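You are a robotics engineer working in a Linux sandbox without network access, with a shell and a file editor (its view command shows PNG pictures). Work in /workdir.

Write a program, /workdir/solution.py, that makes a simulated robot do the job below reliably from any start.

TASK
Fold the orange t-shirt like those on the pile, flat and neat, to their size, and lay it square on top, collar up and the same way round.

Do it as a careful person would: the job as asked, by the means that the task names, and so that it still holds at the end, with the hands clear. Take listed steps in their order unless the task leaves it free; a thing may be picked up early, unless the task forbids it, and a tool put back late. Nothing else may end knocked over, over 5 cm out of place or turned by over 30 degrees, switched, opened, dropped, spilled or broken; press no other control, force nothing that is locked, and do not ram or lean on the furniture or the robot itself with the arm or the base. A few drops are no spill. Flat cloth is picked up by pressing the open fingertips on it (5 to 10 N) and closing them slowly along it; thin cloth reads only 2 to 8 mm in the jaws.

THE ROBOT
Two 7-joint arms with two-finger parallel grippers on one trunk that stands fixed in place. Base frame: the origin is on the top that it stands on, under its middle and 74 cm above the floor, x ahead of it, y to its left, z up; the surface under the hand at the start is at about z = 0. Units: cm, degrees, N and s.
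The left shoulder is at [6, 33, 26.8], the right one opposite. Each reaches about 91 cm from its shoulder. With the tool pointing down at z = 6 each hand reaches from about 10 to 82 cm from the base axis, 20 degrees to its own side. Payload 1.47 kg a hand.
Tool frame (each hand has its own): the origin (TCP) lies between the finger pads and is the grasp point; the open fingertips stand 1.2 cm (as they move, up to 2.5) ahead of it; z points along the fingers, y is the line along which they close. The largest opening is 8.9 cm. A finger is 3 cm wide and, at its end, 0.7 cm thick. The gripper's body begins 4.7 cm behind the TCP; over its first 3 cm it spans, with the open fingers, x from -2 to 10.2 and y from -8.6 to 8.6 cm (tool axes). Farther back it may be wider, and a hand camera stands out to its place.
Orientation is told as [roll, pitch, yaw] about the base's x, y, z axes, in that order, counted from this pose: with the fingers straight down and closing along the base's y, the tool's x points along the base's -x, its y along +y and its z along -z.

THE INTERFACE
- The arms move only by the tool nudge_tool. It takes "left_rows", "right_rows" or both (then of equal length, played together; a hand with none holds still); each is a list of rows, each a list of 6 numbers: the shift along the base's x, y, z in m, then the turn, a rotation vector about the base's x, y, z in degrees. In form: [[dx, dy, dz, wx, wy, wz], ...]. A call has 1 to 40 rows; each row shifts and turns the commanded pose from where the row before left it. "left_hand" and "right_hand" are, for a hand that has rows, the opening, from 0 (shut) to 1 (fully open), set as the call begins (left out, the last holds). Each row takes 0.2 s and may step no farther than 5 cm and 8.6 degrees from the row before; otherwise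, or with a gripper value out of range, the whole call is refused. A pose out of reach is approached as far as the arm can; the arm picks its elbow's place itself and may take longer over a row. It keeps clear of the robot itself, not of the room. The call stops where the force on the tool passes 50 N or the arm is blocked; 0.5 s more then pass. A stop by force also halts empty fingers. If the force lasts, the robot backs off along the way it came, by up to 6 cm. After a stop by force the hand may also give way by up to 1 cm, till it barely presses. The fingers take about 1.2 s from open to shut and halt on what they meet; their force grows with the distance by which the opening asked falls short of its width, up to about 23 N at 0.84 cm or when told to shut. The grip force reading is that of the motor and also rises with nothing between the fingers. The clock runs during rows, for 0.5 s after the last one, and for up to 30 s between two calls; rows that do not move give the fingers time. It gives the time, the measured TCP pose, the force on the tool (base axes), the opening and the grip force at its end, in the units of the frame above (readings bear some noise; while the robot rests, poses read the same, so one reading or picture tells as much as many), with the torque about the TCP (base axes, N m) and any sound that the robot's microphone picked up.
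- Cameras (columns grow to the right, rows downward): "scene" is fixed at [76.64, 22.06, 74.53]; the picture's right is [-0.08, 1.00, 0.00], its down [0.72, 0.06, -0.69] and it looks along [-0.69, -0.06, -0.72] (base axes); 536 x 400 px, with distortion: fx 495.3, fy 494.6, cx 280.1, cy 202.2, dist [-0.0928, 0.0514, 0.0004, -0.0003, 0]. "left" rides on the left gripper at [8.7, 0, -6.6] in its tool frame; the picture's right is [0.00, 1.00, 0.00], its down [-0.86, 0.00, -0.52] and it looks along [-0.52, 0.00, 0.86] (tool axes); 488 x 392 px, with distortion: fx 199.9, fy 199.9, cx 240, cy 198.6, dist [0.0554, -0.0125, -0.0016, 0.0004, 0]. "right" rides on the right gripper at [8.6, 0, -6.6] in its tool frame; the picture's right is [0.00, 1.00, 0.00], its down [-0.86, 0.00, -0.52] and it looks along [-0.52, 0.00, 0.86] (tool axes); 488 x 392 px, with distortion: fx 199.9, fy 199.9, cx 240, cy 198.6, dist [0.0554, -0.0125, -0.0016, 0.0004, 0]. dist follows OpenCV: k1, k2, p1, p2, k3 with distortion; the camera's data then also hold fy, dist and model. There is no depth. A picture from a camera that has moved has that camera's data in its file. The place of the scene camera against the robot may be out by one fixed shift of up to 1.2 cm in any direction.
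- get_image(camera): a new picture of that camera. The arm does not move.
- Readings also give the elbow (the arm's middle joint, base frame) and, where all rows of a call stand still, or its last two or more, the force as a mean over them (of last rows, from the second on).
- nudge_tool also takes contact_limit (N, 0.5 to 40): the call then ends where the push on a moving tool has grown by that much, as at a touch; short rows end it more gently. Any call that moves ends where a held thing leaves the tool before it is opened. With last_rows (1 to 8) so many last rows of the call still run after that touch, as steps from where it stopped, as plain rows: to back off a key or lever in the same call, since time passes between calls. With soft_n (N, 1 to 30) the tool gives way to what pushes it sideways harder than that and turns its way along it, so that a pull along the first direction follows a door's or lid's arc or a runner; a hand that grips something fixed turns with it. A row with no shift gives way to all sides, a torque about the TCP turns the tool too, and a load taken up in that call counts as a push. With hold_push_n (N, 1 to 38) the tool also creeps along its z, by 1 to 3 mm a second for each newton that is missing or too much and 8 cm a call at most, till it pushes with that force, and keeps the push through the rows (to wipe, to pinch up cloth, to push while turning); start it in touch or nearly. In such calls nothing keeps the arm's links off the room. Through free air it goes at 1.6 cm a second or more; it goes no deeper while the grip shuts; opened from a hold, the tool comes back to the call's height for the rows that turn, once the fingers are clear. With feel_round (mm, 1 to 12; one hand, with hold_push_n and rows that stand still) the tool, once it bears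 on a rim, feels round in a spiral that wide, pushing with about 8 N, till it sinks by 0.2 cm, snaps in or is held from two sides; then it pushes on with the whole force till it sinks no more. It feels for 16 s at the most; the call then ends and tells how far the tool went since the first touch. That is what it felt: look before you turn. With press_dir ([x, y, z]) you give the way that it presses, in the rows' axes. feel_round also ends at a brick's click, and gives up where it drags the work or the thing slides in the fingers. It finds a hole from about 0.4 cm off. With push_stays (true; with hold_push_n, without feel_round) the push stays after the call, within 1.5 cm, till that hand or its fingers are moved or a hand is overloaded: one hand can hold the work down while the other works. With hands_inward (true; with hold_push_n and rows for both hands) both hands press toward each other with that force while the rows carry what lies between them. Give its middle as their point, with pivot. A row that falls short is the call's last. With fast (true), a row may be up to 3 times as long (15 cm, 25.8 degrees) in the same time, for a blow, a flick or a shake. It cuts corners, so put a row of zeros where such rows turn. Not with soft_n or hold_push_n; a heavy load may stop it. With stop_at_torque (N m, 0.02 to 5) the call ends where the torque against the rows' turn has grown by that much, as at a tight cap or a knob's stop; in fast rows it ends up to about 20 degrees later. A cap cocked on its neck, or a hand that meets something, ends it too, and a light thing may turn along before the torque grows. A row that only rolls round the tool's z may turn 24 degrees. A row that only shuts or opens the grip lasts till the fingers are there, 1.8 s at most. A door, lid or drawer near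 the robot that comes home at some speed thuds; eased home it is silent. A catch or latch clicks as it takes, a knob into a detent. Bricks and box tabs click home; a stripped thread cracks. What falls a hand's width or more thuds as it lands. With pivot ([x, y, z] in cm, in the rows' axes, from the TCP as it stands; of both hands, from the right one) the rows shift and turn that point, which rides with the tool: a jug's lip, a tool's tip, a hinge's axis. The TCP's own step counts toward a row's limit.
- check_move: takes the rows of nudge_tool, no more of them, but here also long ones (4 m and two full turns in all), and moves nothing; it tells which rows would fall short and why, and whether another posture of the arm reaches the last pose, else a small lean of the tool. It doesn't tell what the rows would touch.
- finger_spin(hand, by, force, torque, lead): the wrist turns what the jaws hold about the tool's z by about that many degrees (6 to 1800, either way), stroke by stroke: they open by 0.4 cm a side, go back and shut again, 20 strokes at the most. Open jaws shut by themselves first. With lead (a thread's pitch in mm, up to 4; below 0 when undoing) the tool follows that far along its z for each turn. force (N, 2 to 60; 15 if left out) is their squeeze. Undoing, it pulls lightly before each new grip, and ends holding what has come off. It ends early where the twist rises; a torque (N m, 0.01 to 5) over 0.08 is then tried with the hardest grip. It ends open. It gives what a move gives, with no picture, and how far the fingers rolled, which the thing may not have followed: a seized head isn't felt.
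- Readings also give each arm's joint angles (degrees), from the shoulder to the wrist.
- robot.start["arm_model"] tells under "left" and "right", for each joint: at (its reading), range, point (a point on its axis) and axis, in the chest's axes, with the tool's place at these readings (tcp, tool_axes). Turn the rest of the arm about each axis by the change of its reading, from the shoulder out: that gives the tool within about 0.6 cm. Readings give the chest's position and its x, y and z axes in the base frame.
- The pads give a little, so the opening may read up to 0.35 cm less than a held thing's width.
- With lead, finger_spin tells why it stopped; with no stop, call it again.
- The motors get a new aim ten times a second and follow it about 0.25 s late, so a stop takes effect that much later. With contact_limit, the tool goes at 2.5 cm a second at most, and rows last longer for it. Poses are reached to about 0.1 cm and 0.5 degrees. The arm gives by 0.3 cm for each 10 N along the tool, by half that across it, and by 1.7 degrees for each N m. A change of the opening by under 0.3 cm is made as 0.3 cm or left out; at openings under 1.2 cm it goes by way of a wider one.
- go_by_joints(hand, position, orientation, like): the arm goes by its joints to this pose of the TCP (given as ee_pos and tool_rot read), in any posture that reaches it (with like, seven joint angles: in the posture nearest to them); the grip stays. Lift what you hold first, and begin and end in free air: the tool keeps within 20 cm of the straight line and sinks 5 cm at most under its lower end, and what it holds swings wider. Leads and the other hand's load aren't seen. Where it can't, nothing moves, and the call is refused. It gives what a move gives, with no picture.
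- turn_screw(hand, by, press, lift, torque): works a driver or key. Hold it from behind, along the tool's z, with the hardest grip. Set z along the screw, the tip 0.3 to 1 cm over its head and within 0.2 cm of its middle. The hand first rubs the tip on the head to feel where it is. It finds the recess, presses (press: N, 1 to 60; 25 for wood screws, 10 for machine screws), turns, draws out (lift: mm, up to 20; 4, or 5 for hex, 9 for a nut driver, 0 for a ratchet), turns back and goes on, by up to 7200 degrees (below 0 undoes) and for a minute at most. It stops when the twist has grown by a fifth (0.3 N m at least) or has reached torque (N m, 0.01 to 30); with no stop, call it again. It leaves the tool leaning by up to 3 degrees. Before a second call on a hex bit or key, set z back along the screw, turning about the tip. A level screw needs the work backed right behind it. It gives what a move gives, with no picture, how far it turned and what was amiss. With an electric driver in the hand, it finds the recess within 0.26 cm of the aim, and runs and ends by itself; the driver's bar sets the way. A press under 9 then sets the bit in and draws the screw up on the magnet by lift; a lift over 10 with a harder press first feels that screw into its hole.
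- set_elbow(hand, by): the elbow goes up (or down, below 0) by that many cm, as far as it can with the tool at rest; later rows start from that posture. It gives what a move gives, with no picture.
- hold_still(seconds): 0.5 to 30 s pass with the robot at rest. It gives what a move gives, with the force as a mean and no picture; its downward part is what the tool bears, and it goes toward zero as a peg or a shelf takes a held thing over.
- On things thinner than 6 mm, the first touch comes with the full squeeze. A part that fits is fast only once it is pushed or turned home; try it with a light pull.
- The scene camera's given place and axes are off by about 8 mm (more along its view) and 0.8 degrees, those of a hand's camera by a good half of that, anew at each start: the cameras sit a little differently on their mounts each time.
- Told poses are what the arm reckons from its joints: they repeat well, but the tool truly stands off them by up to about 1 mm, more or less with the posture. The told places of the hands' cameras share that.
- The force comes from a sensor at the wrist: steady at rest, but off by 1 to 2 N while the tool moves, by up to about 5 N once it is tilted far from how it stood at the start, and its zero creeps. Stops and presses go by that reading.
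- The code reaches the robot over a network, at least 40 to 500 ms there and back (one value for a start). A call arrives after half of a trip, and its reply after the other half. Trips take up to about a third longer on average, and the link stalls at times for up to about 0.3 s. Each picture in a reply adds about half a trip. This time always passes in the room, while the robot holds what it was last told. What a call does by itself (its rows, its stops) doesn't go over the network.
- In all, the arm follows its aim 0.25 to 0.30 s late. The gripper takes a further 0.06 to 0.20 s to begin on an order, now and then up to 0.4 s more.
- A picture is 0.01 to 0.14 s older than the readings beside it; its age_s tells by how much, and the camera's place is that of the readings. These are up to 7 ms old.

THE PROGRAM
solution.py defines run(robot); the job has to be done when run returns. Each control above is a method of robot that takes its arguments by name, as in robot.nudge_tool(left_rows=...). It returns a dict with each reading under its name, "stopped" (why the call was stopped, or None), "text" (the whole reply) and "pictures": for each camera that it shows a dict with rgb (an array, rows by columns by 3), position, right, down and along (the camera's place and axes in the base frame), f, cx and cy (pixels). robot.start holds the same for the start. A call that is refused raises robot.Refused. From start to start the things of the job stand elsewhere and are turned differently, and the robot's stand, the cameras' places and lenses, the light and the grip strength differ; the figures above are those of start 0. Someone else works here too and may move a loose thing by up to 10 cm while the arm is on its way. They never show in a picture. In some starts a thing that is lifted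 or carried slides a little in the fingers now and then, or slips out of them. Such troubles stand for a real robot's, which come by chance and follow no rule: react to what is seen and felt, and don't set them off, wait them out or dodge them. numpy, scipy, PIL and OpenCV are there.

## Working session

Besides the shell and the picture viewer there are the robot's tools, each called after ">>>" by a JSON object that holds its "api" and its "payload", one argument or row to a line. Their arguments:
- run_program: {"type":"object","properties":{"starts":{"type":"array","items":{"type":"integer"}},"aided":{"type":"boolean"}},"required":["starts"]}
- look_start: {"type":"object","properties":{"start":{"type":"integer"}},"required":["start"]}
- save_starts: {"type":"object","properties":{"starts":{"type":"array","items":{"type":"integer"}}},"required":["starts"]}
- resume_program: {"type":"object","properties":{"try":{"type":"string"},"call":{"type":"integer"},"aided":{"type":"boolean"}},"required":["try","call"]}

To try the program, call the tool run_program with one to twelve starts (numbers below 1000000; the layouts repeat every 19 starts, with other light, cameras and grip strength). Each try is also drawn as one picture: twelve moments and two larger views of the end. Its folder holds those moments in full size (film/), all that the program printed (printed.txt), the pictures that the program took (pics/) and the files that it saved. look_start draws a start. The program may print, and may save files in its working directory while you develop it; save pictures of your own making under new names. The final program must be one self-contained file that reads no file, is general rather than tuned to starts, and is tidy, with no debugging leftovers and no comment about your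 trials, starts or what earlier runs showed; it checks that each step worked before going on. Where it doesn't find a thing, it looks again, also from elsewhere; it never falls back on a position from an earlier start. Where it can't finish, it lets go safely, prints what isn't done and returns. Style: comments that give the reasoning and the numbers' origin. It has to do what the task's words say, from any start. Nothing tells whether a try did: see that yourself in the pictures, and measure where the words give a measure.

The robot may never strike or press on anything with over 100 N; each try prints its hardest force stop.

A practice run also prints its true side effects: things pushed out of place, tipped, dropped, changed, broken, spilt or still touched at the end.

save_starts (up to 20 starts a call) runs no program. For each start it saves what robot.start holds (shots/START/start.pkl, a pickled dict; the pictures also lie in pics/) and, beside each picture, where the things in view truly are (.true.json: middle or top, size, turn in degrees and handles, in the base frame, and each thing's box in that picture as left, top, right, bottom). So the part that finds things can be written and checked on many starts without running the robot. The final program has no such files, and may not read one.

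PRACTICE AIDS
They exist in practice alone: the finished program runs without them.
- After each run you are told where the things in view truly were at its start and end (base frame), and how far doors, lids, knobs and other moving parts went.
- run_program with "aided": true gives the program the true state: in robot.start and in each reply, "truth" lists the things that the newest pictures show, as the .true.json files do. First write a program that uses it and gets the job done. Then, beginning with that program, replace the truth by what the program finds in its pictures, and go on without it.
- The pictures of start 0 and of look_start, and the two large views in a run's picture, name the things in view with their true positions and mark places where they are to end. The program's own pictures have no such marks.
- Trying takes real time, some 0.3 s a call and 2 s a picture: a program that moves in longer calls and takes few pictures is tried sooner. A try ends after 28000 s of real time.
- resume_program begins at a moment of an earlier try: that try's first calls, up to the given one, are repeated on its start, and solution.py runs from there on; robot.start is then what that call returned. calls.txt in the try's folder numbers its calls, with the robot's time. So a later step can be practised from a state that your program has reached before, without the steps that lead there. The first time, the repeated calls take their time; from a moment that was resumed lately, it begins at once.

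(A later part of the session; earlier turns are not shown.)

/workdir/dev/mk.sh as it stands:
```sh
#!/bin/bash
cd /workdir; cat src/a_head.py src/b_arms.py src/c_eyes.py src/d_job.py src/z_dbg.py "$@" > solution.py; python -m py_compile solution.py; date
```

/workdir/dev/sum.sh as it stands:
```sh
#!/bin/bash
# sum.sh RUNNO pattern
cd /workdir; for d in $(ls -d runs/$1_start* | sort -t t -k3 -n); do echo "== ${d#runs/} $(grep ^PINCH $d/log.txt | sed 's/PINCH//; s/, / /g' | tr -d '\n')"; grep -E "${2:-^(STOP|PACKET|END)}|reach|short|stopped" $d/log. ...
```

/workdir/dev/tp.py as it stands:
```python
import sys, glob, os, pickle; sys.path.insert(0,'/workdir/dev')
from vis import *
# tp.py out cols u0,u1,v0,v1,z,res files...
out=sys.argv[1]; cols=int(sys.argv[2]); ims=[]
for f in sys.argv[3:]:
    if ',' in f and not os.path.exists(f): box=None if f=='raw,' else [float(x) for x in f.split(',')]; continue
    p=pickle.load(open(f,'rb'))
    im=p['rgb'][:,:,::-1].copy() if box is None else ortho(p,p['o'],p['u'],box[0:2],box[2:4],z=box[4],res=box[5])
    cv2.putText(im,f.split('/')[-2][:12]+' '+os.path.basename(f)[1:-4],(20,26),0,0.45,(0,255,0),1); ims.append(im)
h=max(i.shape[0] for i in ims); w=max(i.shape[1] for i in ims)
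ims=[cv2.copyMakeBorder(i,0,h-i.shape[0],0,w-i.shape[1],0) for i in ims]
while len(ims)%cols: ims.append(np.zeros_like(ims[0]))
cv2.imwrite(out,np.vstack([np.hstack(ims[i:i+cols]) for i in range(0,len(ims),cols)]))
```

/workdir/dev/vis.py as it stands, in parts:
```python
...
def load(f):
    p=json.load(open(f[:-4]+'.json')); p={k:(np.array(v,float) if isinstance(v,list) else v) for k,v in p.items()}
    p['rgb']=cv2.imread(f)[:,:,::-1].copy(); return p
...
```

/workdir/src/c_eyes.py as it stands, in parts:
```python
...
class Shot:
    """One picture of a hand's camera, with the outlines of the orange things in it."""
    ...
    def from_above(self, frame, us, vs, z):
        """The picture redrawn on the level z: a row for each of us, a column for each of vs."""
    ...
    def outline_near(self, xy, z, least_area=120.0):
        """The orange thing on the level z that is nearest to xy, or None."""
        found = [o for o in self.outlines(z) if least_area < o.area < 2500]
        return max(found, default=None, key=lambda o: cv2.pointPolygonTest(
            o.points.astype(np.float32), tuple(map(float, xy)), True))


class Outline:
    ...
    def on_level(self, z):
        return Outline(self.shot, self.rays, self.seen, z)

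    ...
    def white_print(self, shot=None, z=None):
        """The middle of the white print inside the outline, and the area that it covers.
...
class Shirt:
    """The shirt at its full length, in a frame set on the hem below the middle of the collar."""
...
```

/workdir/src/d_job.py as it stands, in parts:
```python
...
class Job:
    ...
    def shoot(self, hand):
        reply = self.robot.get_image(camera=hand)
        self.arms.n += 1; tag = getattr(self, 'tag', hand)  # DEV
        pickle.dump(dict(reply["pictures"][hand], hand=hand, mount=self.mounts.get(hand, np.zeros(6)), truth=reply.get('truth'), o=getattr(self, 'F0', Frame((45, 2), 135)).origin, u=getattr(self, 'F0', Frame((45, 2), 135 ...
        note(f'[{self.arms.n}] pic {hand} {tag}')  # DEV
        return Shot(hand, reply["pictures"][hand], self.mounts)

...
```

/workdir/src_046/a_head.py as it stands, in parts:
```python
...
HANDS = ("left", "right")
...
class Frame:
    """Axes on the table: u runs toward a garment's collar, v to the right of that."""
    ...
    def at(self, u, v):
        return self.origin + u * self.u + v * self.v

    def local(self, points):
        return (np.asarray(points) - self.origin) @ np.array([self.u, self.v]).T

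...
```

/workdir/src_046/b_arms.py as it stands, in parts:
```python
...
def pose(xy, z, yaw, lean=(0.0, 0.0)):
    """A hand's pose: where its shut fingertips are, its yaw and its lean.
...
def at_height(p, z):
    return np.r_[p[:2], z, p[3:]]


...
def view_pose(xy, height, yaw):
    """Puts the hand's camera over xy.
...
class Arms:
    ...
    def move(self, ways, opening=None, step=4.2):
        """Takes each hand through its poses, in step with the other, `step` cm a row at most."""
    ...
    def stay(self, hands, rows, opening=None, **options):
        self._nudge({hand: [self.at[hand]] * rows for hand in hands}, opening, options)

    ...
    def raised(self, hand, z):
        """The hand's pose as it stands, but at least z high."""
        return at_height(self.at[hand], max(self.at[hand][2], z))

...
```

View /workdir/tmp/b.png

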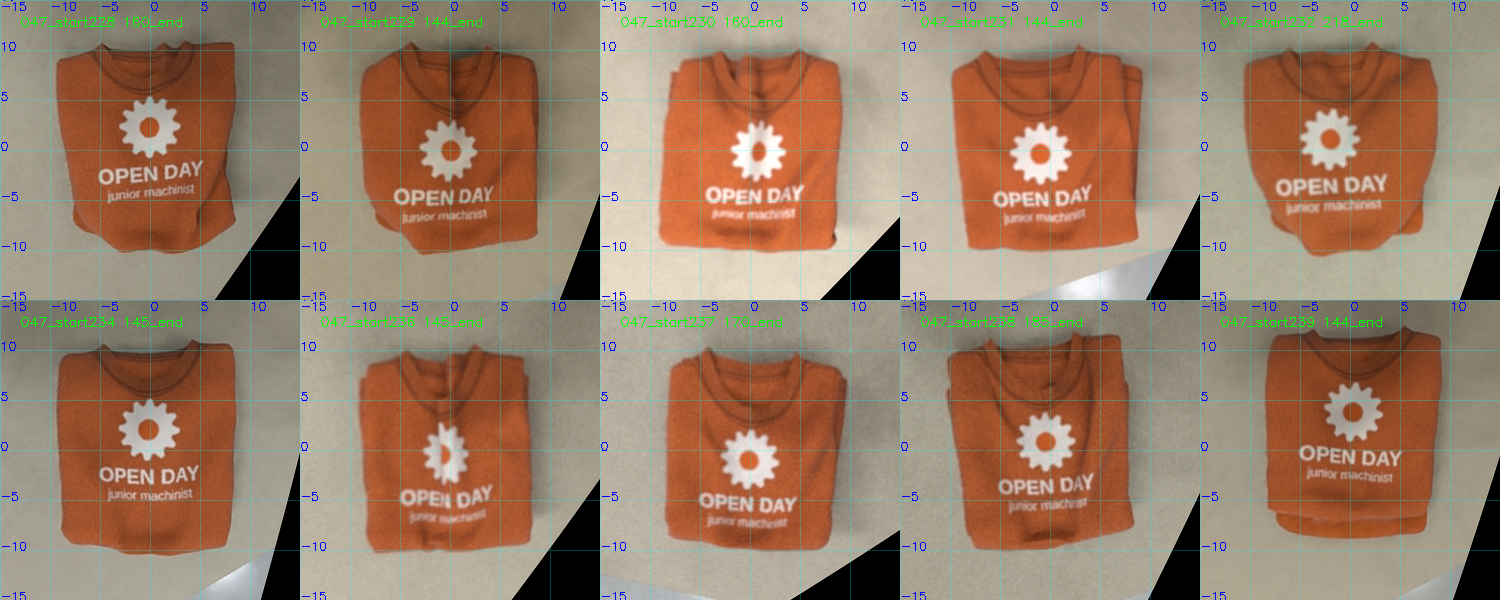

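```bash
cd /workdir; python -c "
import pickle,cv2,numpy as np,glob
rows=[]
for r in ('047_start236','047_start230','047_start237'):
    ims=[]
    for t in ('wayL','edgeL','midL','laidL','side'):
        f=sorted(glob.glob(f'runs/{r}/p*_{t}.pkl'))[-1]
        im=np.asarray(pickle.load(open(f,'rb'))['rgb'],np.uint8)
        im=im[20:340,84:404].copy()
        cv2.putText(im,r[-3:]+t,(5,15),0,0.5,(0,255,0),1)
        ims.append(im)
    rows.append(np.hstack(ims))
cv2.imwrite('tmp/b.png',cv2.cvtColor(np.vstack(rows),cv2.COLOR_RGB2BGR))"; python dev/g.py 047 end; dev/sum.sh 047 '^(TWIST)' | grep -A2 -E '236|230|237|229'
```

```text
 228 end   a  34 c (  0.4  -0.1) neck ( -0.1 -10.7) hem ( -3.2  -7.3) (  4.9  -5.4) cor (  8.6 -11.0) (  8.6   7.3) ( -9.6  -9.2) ( -6.1   7.8) top 10.0
 229 end   a 110 c ( -0.7   0.1) neck (  8.9   0.1) hem (  8.4  -4.0) (  9.2   6.0) cor (  7.5  -9.0) (  8.9   8.7) ( -6.0  -7.9) ( -8.7   8.7) top 10.1
 230 end   a 133 c ( -1.1  -0.2) neck (  9.1   0.3) hem (  7.5  -3.8) (  7.5   3.3) cor (  7.8  -8.2) (  8.6   8.7) ( -9.5  -8.2) ( -9.5   7.7) top 9.6
 231 end   a 116 c ( -1.1  -0.3) neck (  9.0  -1.5) hem (  8.5  -5.1) (  8.4   6.2) cor (  7.9  -9.4) (  7.8   9.3) ( -9.6  -7.7) ( -8.7   8.2) top 9.3
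 232 end   a 109 c ( -0.5  -0.4) neck (  9.7  -1.8) hem (  8.0  -6.1) (  6.1   7.2) cor (  8.5 -10.5) (  8.8   8.4) ( -9.7  -3.9) ( -6.5   6.5) top 10.1
 234 end   a -76 c (  0.3   0.2) neck (-10.5   0.2) hem ( -7.1   5.0) ( -6.2  -3.0) cor (  9.6  -7.2) (  9.1   7.3) (-10.3  -8.6) ( -9.3   9.4) top 9.5
 236 end   a 125 c ( -0.7  -0.2) neck (  9.3   0.4) hem (  7.9  -4.6) (  8.1   3.1) cor (  7.1  -9.3) (  9.0   7.0) ( -9.5  -7.2) ( -9.1   8.1) top 9.9
 237 end   a 147 c ( -0.8   0.5) neck (  8.9   0.5) hem (  8.9  -1.5) (  8.3   5.4) cor (  9.4  -7.0) (  7.4  10.2) ( -8.6  -7.8) ( -9.2   7.9) top 9.8
 238 end   a 116 c ( -0.2  -0.5) neck ( 10.5  -1.4) hem (  7.0  -6.3) (  8.7   2.9) cor (  8.4  -9.8) ( 10.4   6.7) ( -9.8  -7.0) ( -7.7   8.4) top 9.9
 239 end   a  18 c ( -0.1  -2.3) neck (  0.8 -12.1) hem ( -4.2 -10.5) (  4.1 -11.0) cor (  9.3 -11.5) (  7.7   5.9) ( -7.8 -12.1) ( -7.8   5.8) top 9.7
== 047_start229  [0.48 0.37] [0.44 0.23] [0.37 0.32] [0.6 0.69] [0.39]
TWIST wayL 14.29 -9.46 11.53 1.04
TWIST edgeL 15.14 -1.4 14.01 6.3
== 047_start230  [0.41 0.37] [0.54 0.24] [0.48 0.31] [0.41 0.37] [0.48 0.65] [0.51]
TWIST wayL 14.82 -8.75 10.48 0.86
TWIST edgeL 13.76 -8.27 9.79 0.76
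--
== 047_start236  [0.23 0.36] [0.44 0.31] [0.36 0.36] [0.65 0.65] [0.68]
TWIST wayL 15.24 -7.65 10.95 1.65
TWIST edgeL 13.53 -8.73 10.09 0.68
== 047_start237  [0.27 0.41] [0.44 0.44] [0.37 0.41] [0.75 0.68] [0.44] [0.41]
TWIST wayL 15.0 -9.0 9.31 0.16
TWIST edgeL 14.01 -4.52 9.91 2.69
```

View /workdir/tmp/b.png

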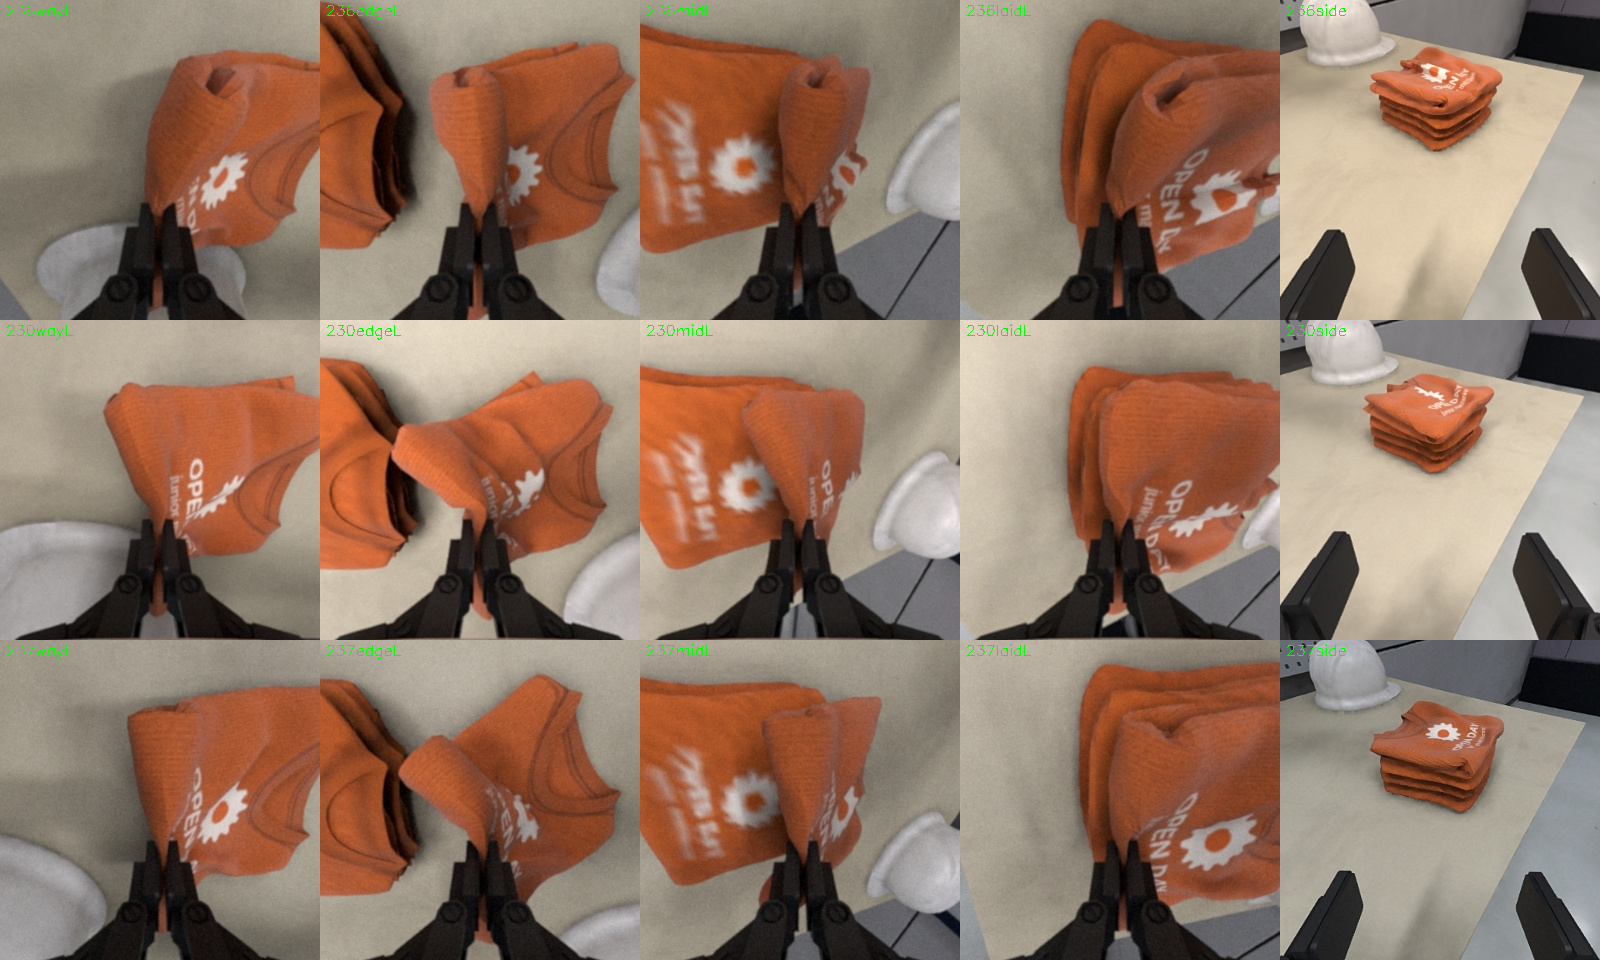

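```bash
cd /workdir; for s in 236 230 229; do tail -12 runs/047_start$s/calls.txt | cut -c1-150; grep -E '^(mounts|PILE)' runs/047_start$s/log.txt; done; ls tmp/*.py dev
```

```text
137 271.7 s go_by_joints
138 279.2 s nudge_tool
139 279.5 s get_image
140 281.6 s nudge_tool
141 281.9 s get_image
142 284.3 s nudge_tool
143 284.6 s get_image
144 288.2 s nudge_tool
145 288.6 s get_image
146 290.6 s nudge_tool
147 290.9 s get_image
148 292.8 s nudge_tool
mounts [0.04, 0.06, 0.83, -0.09, -0.29, -0.02, -0.09, -0.29, 1.02, -0.24, 0.05, 0.61] shares [1.0, 1.0, 0.98, 0.98, 0.98, 1.0, 0.99]
PILE [65.82, 46.33] 35.77 size 17.28 19.06 top 5.85 print [-2.3, -0.06]
PILE [65.85, 46.31] 35.76 size 17.28 19.08 top 5.84 print [-2.27, -0.07]
PILE [65.39, 46.29] 38.22 size 16.85 20.35 top 8.54 print [-2.45, -0.24]
152 264.1 s go_by_joints
153 270.6 s nudge_tool
154 270.7 s get_image
155 272.5 s nudge_tool
156 272.6 s get_image
157 275.3 s nudge_tool
158 275.4 s get_image
159 278.7 s nudge_tool
160 278.8 s get_image
161 280.6 s nudge_tool
162 280.7 s get_image
163 282.3 s nudge_tool
mounts [-0.2, 0.3, -1.31, -0.24, 0.18, 0.18, 0.04, 0.44, 0.04, -0.14, -0.04, -0.29] shares [0.99, 1.0, 1.0, 1.0, 0.99, 1.0, 1.0]
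PILE [63.64, 45.02] 43.37 size 17.28 19.19 top 5.88 print [-2.34, -0.02]
PILE [63.6, 45.03] 43.29 size 17.32 19.17 top 5.88 print [-2.35, -0.01]
PILE [63.67, 45.06] 40.35 size 17.3 19.94 top 9.06 print [-1.97, 0.35]
136 241.0 s go_by_joints
137 248.9 s nudge_tool
138 249.1 s get_image
139 250.9 s nudge_tool
140 251.0 s get_image
141 252.8 s nudge_tool
142 253.0 s get_image
143 256.4 s nudge_tool
144 256.5 s get_image
145 258.5 s nudge_tool
146 258.7 s get_image
147 260.4 s nudge_tool
mounts [-0.32, -0.42, -0.19, -0.05, 0.05, 0.51, 0.01, 0.1, -0.4, -0.01, 0.19, -0.12] shares [1.0, 1.0, 1.0, 1.0, 1.0, 1.0, 1.0]
PILE [66.89, 45.87] 19.7 size 17.17 19.03 top 6.3 print [-2.23, -0.08]
PILE [66.93, 45.91] 19.72 size 17.16 18.97 top 6.31 print [-2.28, -0.11]
PILE [66.82, 45.89] 21.84 size 17.02 20.29 top 9.67 print [-2.28, -0.83]
tmp/r.py
tmp/r198.py
tmp/res.py
tmp/st.py
tmp/v.py

dev:
crop.py
dur.py
e1.py
e2.py
e3.py
e4.py
e5.py
e6.py
e7.py
e8.py
e9.py
elb.py
g.py
h.py
kin.py
land.py
lay.py
lg.sh
lib0.py
lib1.py
mk.sh
mont.py
pin.py
pin2.py
pin3.py
pk.py
rel.py
res2.py
resume.py
s1.py
s2.py
s3.py
s4.py
s5.py
steps1.py
sum.sh
t1.py
t2.py
t3.py
t4.py
tops.py
tp.py
tr.py
tuck.py
v.sh
vis.py
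```

```bash
cd /workdir; cat > tmp/sp.py <<'E'
CASES={236:([0.04, 0.06, 0.83, -0.09, -0.29, -0.02, -0.09, -0.29, 1.02, -0.24, 0.05, 0.61],(65.85, 46.31),35.76,8.54),
230:([-0.2, 0.3, -1.31, -0.24, 0.18, 0.18, 0.04, 0.44, 0.04, -0.14, -0.04, -0.29],(63.6, 45.03),43.29,9.06),
229:([-0.32, -0.42, -0.19, -0.05, 0.05, 0.51, 0.01, 0.1, -0.4, -0.01, 0.19, -0.12],(66.93, 45.91),19.72,9.67)}
def run(robot):
    j=Job(robot); a=j.arms
    m,o,ang,top=CASES[CASE]
    j.mounts.update(zip(HANDS,np.array(m).reshape(2,6)))
    G=j.F0=Frame(o,ang+90)
    def pic(tag):
        a.move({'left':[a.raised('left',16),view_pose(G.origin+[0,1],34,-90)]},8.9); j.tag=tag; j.shoot('left')
    pic('s0')
    yaw=G.angle-180
    for k,(u,w0,w1,f) in enumerate(PLAN):
        p=pose(G.at(u,VOFF),top+3,yaw)
        a.move({'left':[at_height(p,16),p]},w0)
        a.move({'left':[at_height(p,top+0.8)]})
        a.stay(['left'],6,hold_push_n=f)
        a.stay(['left'],3,w1,hold_push_n=f)
        j.tag='in%d'%k; j.shoot('left')
        a.move({'left':[at_height(a.at['left'],top+4)]},step=1.5)
        pic('s%d'%(k+1))
CASE=236; VOFF=-0.3
PLAN=[(3,3.6,8.0,2),(-2,3.6,8.0,2),(6.5,3.6,8.0,2)]
E
dev/mk.sh tmp/sp.py
```

```text
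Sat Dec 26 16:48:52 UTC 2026
```

>>> {"api": "resume_program", "payload": {
  "try": "047_start236",
  "call": 143,
  "aided": true
}}

```text
start 236: the program ran to its end; ended at 324 s after 26 calls; force stops 0; side effects: none; picture: runs/048_start236/film.png
truly, at the start (base frame, cm): orange t-shirt middle [34.3, 15.1, 0.2], its own corners (two of the hem, then the upper outer ends) [[59.2, 10.4, 0.2], [37.2, -10.1, 0.3], [10.5, 6.8, 0.3], [44.2, 38.2, 0.3]], the middle of its top edge [22.0, 28.3, 0.2], 100% lying open; folded orange t-shirt middle [65.7, 46.2, 5.1], turned 35.0 degrees; folded orange t-shirt middle [65.5, 46.8, 3.0], turned 37.0 degrees; folded orange t-shirt middle [65.5, 45.9, 1.0], turned 34.0 degrees
truly, at the end (base frame, cm): orange t-shirt middle [66.0, 45.5, 7.3], its own corners (two of the hem, then the upper outer ends) [[57.4, 50.0, 7.0], [63.6, 54.6, 7.0], [60.9, 45.3, 7.1], [68.4, 49.7, 7.5]], the middle of its top edge [60.7, 54.1, 6.6], 28% lying open; folded orange t-shirt middle [65.7, 46.2, 5.1], turned 35.0 degrees; folded orange t-shirt middle [65.5, 46.8, 3.0], turned 37.0 degrees; folded orange t-shirt middle [65.5, 45.9, 1.0], turned 34.0 degrees
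```

```bash
cd /workdir; python dev/tp.py tmp/b.png 4 -15,15,-15,15,7.5,0.08 runs/048_start236/p*_s?.pkl; cut -c1-170 runs/048_start236/log.txt | sed -n 1,24p
```

```text
[1] t=286.0 real=985 {'left_rows': 2, 'left_hand': 8.9} 
     l [65.9, 41.2, 22.9, -89.9, -0.2, 15.0] F [0.8, -0.4, 0.3] w 8.89 g 0.0 q [38, 37, -58, 80, 17, 75, 73]
[2] pic left s0
[3] t=288.9 real=989 {'left_rows': 7, 'left_hand': 3.6} 
     l [63.8, 48.6, 11.5, -54.2, 0.0, 0.1] F [0.3, -0.5, 0.5] w 3.56 g 0.0 q [26, 43, -55, 89, 37, 67, 88]
[4] t=290.0 real=991 {'left_rows': 1} 
     l [63.9, 48.6, 9.4, -54.2, -0.0, 0.2] F [0.5, -0.4, 0.1] w 3.56 g 0.1 q [25, 44, -54, 90, 38, 64, 88]
[5] t=292.1 real=994 {'hold_push_n': 2, 'left_rows': 6} 
     l [63.8, 48.6, 8.9, -54.2, -0.0, 0.2] F [0.4, -0.2, 0.3] w 3.56 g 0.2 q [25, 44, -53, 91, 38, 64, 87]
[6] t=294.2 real=999 {'hold_push_n': 2, 'left_rows': 3, 'left_hand': 8.0} 
     l [63.8, 48.6, 8.5, -54.1, 0.1, -0.2] F [0.5, -0.1, 0.2] w 8.01 g 0.0 q [25, 45, -53, 91, 39, 64, 87]
[7] pic left in0
[8] t=296.1 real=1004 {'left_rows': 3} 
     l [63.8, 48.5, 12.5, -54.1, 0.1, -0.2] F [0.5, -0.2, 0.1] w 8.01 g 0.1 q [25, 42, -55, 89, 36, 68, 89]
[9] t=298.4 real=1006 {'left_rows': 6, 'left_hand': 8.9} 
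     l [65.9, 41.3, 23.0, -90.1, -0.1, 15.2] F [0.3, -0.8, 0.1] w 8.89 g 0.0 q [38, 37, -58, 80, 16, 74, 73]
[10] pic left s1
[11] t=301.1 real=1010 {'left_rows': 7, 'left_hand': 3.6} 
     l [66.8, 44.6, 11.5, -54.3, 0.1, -0.2] F [0.6, -0.4, 0.2] w 3.56 g 0.1 q [25, 45, -52, 83, 37, 69, 94]
[12] t=302.4 real=1013 {'left_rows': 1} 
     l [66.8, 44.5, 9.3, -54.4, 0.2, -0.1] F [0.6, -0.4, 0.0] w 3.56 g 0.0 q [26, 47, -52, 85, 39, 67, 92]
[13] t=304.5 real=1017 {'hold_push_n': 2, 'left_rows': 6} 
     l [66.8, 44.5, 8.9, -54.4, 0.2, -0.1] F [0.8, -0.3, 0.2] w 3.56 g 0.0 q [26, 47, -52, 85, 39, 66, 92]
[14] t=306.8 real=1025 {'hold_push_n': 2, 'left_rows': 3, 'left_hand': 8.0} 
```

View /workdir/tmp/b.png

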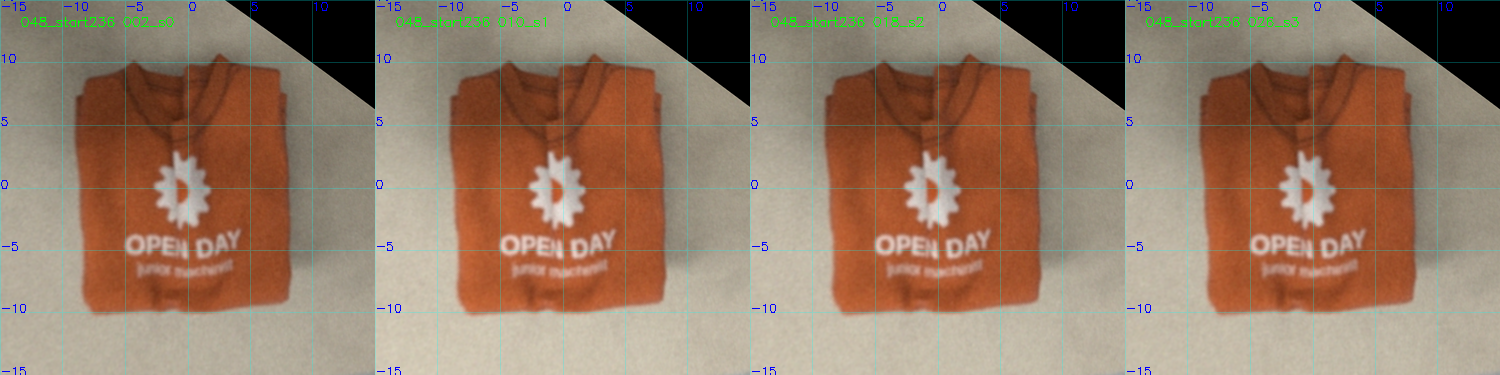

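```bash
cd /workdir; sed -i 's/at_height(p,top+0.8)/at_height(p,top-0.5)/; s/^PLAN=.*/PLAN=[(3,3.6,8.0,4),(-2,3.6,8.0,4),(6.5,3.6,8.0,4)]/; s/a.stay(\[.left.\],6,hold_push_n=f)/a.stay(["left"],10,hold_push_n=f)/' tmp/sp.py; dev/mk.sh tmp/sp.py
```

```text
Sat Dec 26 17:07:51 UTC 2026
```

>>> {"api": "resume_program", "payload": {
  "try": "047_start236",
  "call": 143,
  "aided": true
}}

```text
start 236: the program ran to its end; ended at 327 s after 26 calls; force stops 0; side effects: none; picture: runs/049_start236/film.png
truly, at the start (base frame, cm): orange t-shirt middle [34.3, 15.1, 0.2], its own corners (two of the hem, then the upper outer ends) [[59.2, 10.4, 0.2], [37.2, -10.1, 0.3], [10.5, 6.8, 0.3], [44.2, 38.2, 0.3]], the middle of its top edge [22.0, 28.3, 0.2], 100% lying open; folded orange t-shirt middle [65.7, 46.2, 5.1], turned 35.0 degrees; folded orange t-shirt middle [65.5, 46.8, 3.0], turned 37.0 degrees; folded orange t-shirt middle [65.5, 45.9, 1.0], turned 34.0 degrees
truly, at the end (base frame, cm): orange t-shirt middle [66.2, 45.6, 7.2], its own corners (two of the hem, then the upper outer ends) [[57.2, 49.9, 7.0], [63.9, 54.8, 6.9], [61.1, 45.5, 7.1], [68.5, 50.1, 7.4]], the middle of its top edge [60.2, 53.7, 6.3], 28% lying open; folded orange t-shirt middle [65.7, 46.2, 5.1], turned 35.0 degrees; folded orange t-shirt middle [65.6, 46.8, 3.0], turned 37.0 degrees; folded orange t-shirt middle [65.5, 45.9, 1.0], turned 34.0 degrees
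```

```bash
cd /workdir; python dev/tp.py tmp/b.png 4 -15,15,-15,15,7.5,0.08 runs/049_start236/p*_s?.pkl; cut -c1-170 runs/049_start236/log.txt | grep -A1 hold_push
```

```text
[5] t=292.9 real=33 {'hold_push_n': 4, 'left_rows': 10} 
     l [63.9, 48.6, 7.1, -54.1, 0.4, 0.1] F [0.0, -0.5, 3.1] w 3.56 g 0.4 q [25, 46, -52, 92, 40, 62, 87]
[6] t=294.9 real=55 {'hold_push_n': 4, 'left_rows': 3, 'left_hand': 8.0} 
     l [63.9, 48.6, 6.4, -54.1, 0.4, 0.1] F [-0.3, -0.5, 1.5] w 8.01 g 0.2 q [24, 46, -52, 92, 40, 61, 86]
--
[13] t=306.4 real=127 {'hold_push_n': 4, 'left_rows': 10} 
     l [66.8, 44.6, 7.1, -54.3, 0.2, 0.0] F [0.3, -0.4, 3.5] w 3.59 g 0.9 q [25, 49, -51, 85, 40, 64, 92]
[14] t=308.7 real=149 {'hold_push_n': 4, 'left_rows': 3, 'left_hand': 8.0} 
     l [66.8, 44.6, 6.5, -54.3, -0.2, -0.1] F [0.1, -0.7, 1.7] w 8.01 g 0.4 q [25, 49, -50, 85, 40, 64, 92]
--
[21] t=320.1 real=216 {'hold_push_n': 4, 'left_rows': 10} 
     l [61.9, 51.4, 6.8, -54.4, 0.5, -0.2] F [0.1, -0.1, 3.3] w 3.56 g 0.1 q [23, 44, -52, 95, 40, 60, 83]
[22] t=322.4 real=247 {'hold_push_n': 4, 'left_rows': 3, 'left_hand': 8.0} 
     l [61.8, 51.3, 6.1, -54.4, 0.2, -0.3] F [-0.4, -0.9, 2.9] w 8.03 g 0.9 q [22, 44, -52, 95, 40, 59, 82]
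```

View /workdir/tmp/b.png

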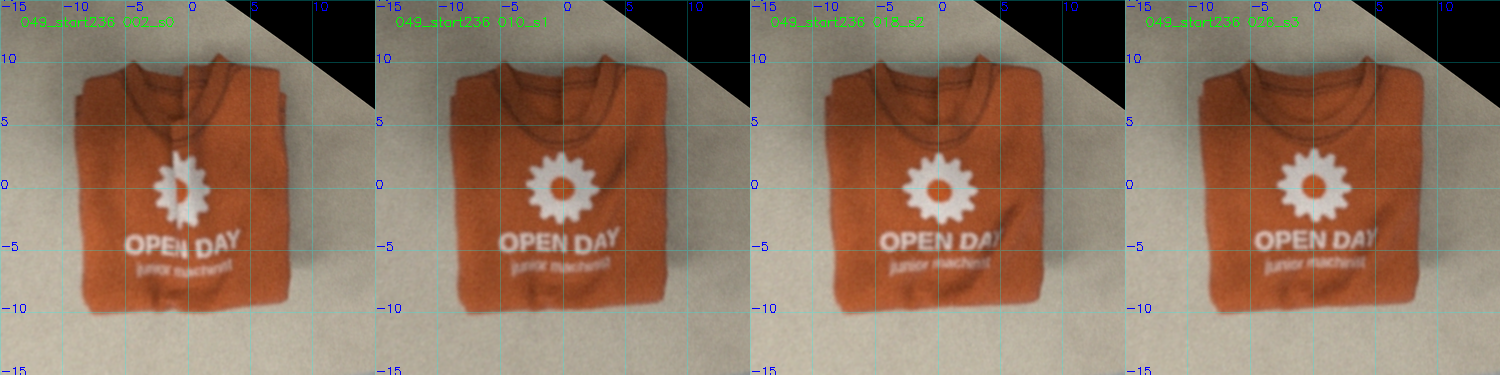

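```bash
cd /workdir; cat > dev/pl.py <<'E'
# pl.py dirs... : print area / gear width / collar span of the stack against the pile's
import sys,glob,pickle,re,os,numpy as np,cv2
os.chdir('/workdir/tmp'); exec(open('/workdir/src/a_head.py').read()+open('/workdir/src/c_eyes.py').read()); os.chdir('/workdir')
def meas(f,o,ang,top):
    P=pickle.load(open(f,'rb')); s=Shot(P['hand'],P,{P['hand']:P['mount']})
    ol=s.outline_near(o,top); c,area=ol.white_print()
    G=Frame(c,ang); g=np.arange(-8,8,0.1)
    b=s.from_above(G,g,g,top)[...,2]; cl=np.median(b); w=np.clip((b-1.6*cl-15)/(cl+15),0,1)
    gear=w[(g>-0.5)&(g<5.5)][:,abs(g)<5]; gv=g[abs(g)<5]; col=gear.sum(0); m=col@gv/col.sum(); sd=np.sqrt(col@(gv-m)**2/col.sum())
    u,v=Frame(o,ang).local(ol.on_level(top-1).points).T
    ends=[v[s_][np.argmax(u[s_])] for s_ in ((v>2)&(v<6.5),(v<-2)&(v>-6.5))]
    T=[t for t in (P['truth'] or []) if t['name']=='orange t-shirt']
    return area,gear.sum()*0.01,sd,ends[0]-ends[1],T[0]['top_z'] if T else 0
if __name__=='__main__':
  for d in sys.argv[1:]:
    L=re.findall(r'PILE (\[.*?\]) (\S+) size \S+ \S+ top (\S+)',open(d+'/log.txt').read())
    if not glob.glob(d+'/*_end.pkl'): continue
    a=meas(sorted(glob.glob(d+'/p*_pile.pkl'))[-1],eval(L[0][0]),float(L[0][1])+90,float(L[0][2]))
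    b=meas(sorted(glob.glob(d+'/p*_pile2.pkl'))[-1],eval(L[-1][0]),float(L[0][1])+90,float(L[-1][2]))
    print(d[5:].ljust(14),'area %.1f %.1f r %.2f | gear %.1f %.1f r %.2f | sd %.2f %.2f r %.2f | collar %.1f %.1f | top %.1f'%(a[0],b[0],b[0]/a[0],a[1],b[1],b[1]/a[1],a[2],b[2],b[2]/a[2],a[3],b[3],b[4]))
E
python dev/pl.py runs/046_* runs/047_*; python - <<'E'
import pickle,glob
for f in sorted(glob.glob('/workdir/runs/049_start236/p*_s?.pkl')):
    T=pickle.load(open(f,'rb'))['truth']; print([t for t in T if t['name']=='orange t-shirt'][0])
E
```

```text
046_start198   area 34.9 27.7 r 0.79 | gear 19.1 17.0 r 0.89 | sd 1.38 1.47 r 1.06 | collar 8.7 9.5 | top 9.9
046_start199   area 33.9 29.5 r 0.87 | gear 19.1 17.4 r 0.91 | sd 1.40 1.43 r 1.02 | collar 8.5 9.8 | top 9.3
046_start205   area 31.1 27.0 r 0.87 | gear 17.6 16.3 r 0.93 | sd 1.37 1.34 r 0.98 | collar 8.6 9.7 | top 9.7
046_start210   area 35.8 29.7 r 0.83 | gear 18.5 17.3 r 0.94 | sd 1.37 1.40 r 1.03 | collar 8.5 9.5 | top 9.7
046_start211   area 34.4 29.1 r 0.85 | gear 18.5 17.3 r 0.94 | sd 1.37 1.39 r 1.02 | collar 8.5 9.5 | top 9.5
046_start213   area 34.7 27.3 r 0.79 | gear 18.4 15.8 r 0.86 | sd 1.36 1.28 r 0.94 | collar 8.6 9.1 | top 9.4
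046_start214   area 35.4 29.4 r 0.83 | gear 19.4 17.8 r 0.92 | sd 1.40 1.45 r 1.04 | collar 8.5 9.4 | top 9.7
046_start216   area 34.4 29.4 r 0.85 | gear 18.9 17.5 r 0.93 | sd 1.39 1.41 r 1.01 | collar 8.7 9.6 | top 9.1
046_start220   area 35.0 25.3 r 0.72 | gear 19.4 14.7 r 0.76 | sd 1.40 1.23 r 0.88 | collar 8.4 7.9 | top 9.5
046_start221   area 33.1 28.1 r 0.85 | gear 18.1 17.1 r 0.94 | sd 1.37 1.44 r 1.05 | collar 8.5 9.6 | top 9.5
046_start222   area 31.4 25.4 r 0.81 | gear 17.9 15.4 r 0.86 | sd 1.38 1.36 r 0.99 | collar 8.6 8.9 | top 9.7
046_start227   area 34.3 28.9 r 0.84 | gear 18.0 17.1 r 0.95 | sd 1.36 1.50 r 1.10 | collar 8.8 9.5 | top 9.3
047_start228   area 35.2 27.3 r 0.78 | gear 18.3 16.5 r 0.90 | sd 1.36 1.39 r 1.02 | collar 8.6 8.0 | top 10.0
047_start229   area 33.4 25.5 r 0.76 | gear 18.2 14.4 r 0.79 | sd 1.37 1.28 r 0.94 | collar 8.2 7.3 | top 10.1
047_start230   area 37.0 25.8 r 0.70 | gear 19.6 15.2 r 0.77 | sd 1.39 1.27 r 0.91 | collar 8.4 7.9 | top 9.6
047_start231   area 36.9 32.6 r 0.88 | gear 18.8 18.2 r 0.97 | sd 1.36 1.44 r 1.06 | collar 8.5 9.4 | top 9.3
047_start232   area 36.8 30.8 r 0.84 | gear 19.2 15.5 r 0.80 | sd 1.38 1.30 r 0.94 | collar 8.6 7.9 | top 10.1
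047_start234   area 35.7 27.3 r 0.76 | gear 18.4 16.8 r 0.91 | sd 1.36 1.45 r 1.06 | collar 8.6 8.7 | top 9.5
047_start236   area 35.8 25.2 r 0.70 | gear 19.2 13.5 r 0.70 | sd 1.38 1.00 r 0.72 | collar 8.8 6.8 | top 9.9
047_start237   area 32.7 28.3 r 0.87 | gear 18.5 16.7 r 0.90 | sd 1.39 1.40 r 1.01 | collar 8.1 8.9 | top 9.8
047_start238   area 36.7 29.0 r 0.79 | gear 19.2 17.0 r 0.88 | sd 1.38 1.41 r 1.02 | collar 8.5 8.4 | top 9.9
047_start239   area 34.1 27.3 r 0.80 | gear 18.3 16.5 r 0.90 | sd 1.37 1.39 r 1.01 | collar 8.6 9.0 | top 9.7
{'name': 'orange t-shirt', 'centre': [66.0, 45.5, 7.3], 'corners': [[66.3, 57.6, 8.8], [54.0, 46.7, 5.7], [65.2, 34.3, 8.2], [77.5, 43.4, 6.8]], 'top_z': 9.9, 'own_corners': [[57.4, 50.0, 7.0], [63.6, 54.6, 7.0], [60.9, 45.3, 7.1], [68.4, 49.7, 7.5]], 'lies_open': 0.28, 'neck': [60.7, 54.1, 6.6]}
{'name': 'orange t-shirt', 'centre': [66.1, 45.5, 7.2], 'corners': [[67.1, 58.2, 8.2], [54.1, 48.2, 7.9], [65.2, 34.3, 8.2], [77.5, 43.4, 6.7]], 'top_z': 9.8, 'own_corners': [[57.4, 50.0, 7.0], [63.6, 54.6, 7.0], [61.0, 45.3, 7.1], [68.4, 49.9, 7.4]], 'lies_open': 0.28, 'neck': [60.5, 53.9, 6.3]}
{'name': 'orange t-shirt', 'centre': [66.2, 45.6, 7.2], 'corners': [[67.1, 58.3, 8.0], [54.2, 48.3, 8.0], [65.2, 34.3, 8.2], [77.6, 43.5, 6.7]], 'top_z': 9.8, 'own_corners': [[57.4, 50.0, 6.9], [63.6, 54.6, 7.0], [61.0, 45.3, 7.1], [68.5, 49.9, 7.4]], 'lies_open': 0.28, 'neck': [60.6, 53.8, 6.4]}
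{'name': 'orange t-shirt', 'centre': [66.2, 45.6, 7.2], 'corners': [[67.7, 58.4, 7.9], [54.0, 48.0, 8.0], [65.3, 34.3, 8.2], [77.6, 43.4, 6.7]], 'top_z': 9.8, 'own_corners': [[57.2, 49.9, 7.0], [63.9, 54.8, 6.9], [61.1, 45.5, 7.1], [68.5, 50.1, 7.4]], 'lies_open': 0.28, 'neck': [60.2, 53.7, 6.3]}
```

```bash
cd /workdir; python dev/tp.py tmp/b.png 6 -13,13,-13,13,7.5,0.1 runs/046_start*/*_end.pkl
```

```text
(no output)
```

View /workdir/tmp/b.png

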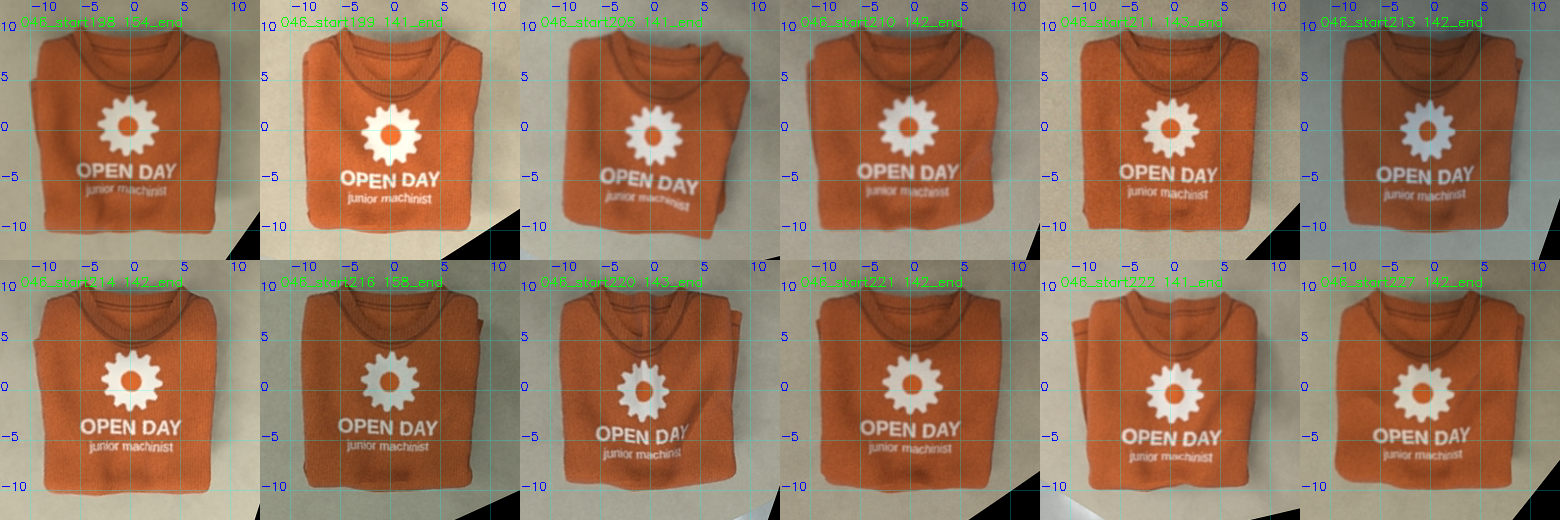

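```bash
cd /workdir; cat > tmp/cs.py <<'E'
import sys,glob,pickle,re,os,numpy as np,cv2
os.chdir('/workdir/tmp'); exec(open('/workdir/src/a_head.py').read()+open('/workdir/src/c_eyes.py').read()); os.chdir('/workdir')
def span(u,v):
    ends=[]
    for side in (1,-1):
        near=abs(side*v-4.3)<2.3
        ends.append(v[near&(u>u[near].max()-0.1)].mean())
    return ends[0]-ends[1]
for d in sorted(glob.glob('runs/04[67]_*')):
    P=pickle.load(open(sorted(glob.glob(d+'/p*_top0.pkl'))[0],'rb')); s=Shot(P['hand'],P,{P['hand']:P['mount']})
    sh=Shirt(s.outline_near((31,15),0.3)); out=[span(sh.u,sh.v)]
    L=re.findall(r'PILE (\[.*?\]) (\S+) size \S+ \S+ top (\S+)',open(d+'/log.txt').read())
    if glob.glob(d+'/*_end.pkl'):
        P=pickle.load(open(sorted(glob.glob(d+'/p*_pile2.pkl'))[-1],'rb')); s=Shot(P['hand'],P,{P['hand']:P['mount']})
        top=float(L[-1][2]); o=s.outline_near(eval(L[0][0]),top)
        G=Frame(o.white_print()[0],float(L[0][1])+90)
        out.append(span(*G.local(o.on_level(top-1).points).T))
    print(d,np.round(out,2))
E
python tmp/cs.py
```

```text
runs/046_start198 [9.81 9.53]
runs/046_start199 [9.76 9.73]
runs/046_start205 [9.83 9.49]
runs/046_start210 [9.78 9.58]
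runs/046_start211 [9.88 9.65]
runs/046_start213 [9.6  9.14]
runs/046_start214 [9.72 9.32]
runs/046_start216 [9.72 9.63]
runs/046_start220 [9.85 8.03]
runs/046_start221 [9.78 9.49]
runs/046_start222 [9.82 8.76]
runs/046_start227 [9.77 9.44]
runs/047_start228 [9.8 8. ]
runs/047_start229 [9.84 7.27]
runs/047_start230 [9.75 7.76]
runs/047_start231 [9.84 9.31]
runs/047_start232 [9.77 7.92]
runs/047_start233 [9.75]
runs/047_start234 [9.71 8.85]
runs/047_start235 [9.74]
runs/047_start236 [9.8  6.89]
runs/047_start237 [9.87 8.88]
runs/047_start238 [9.86 8.51]
runs/047_start239 [9.82 9.1 ]
```

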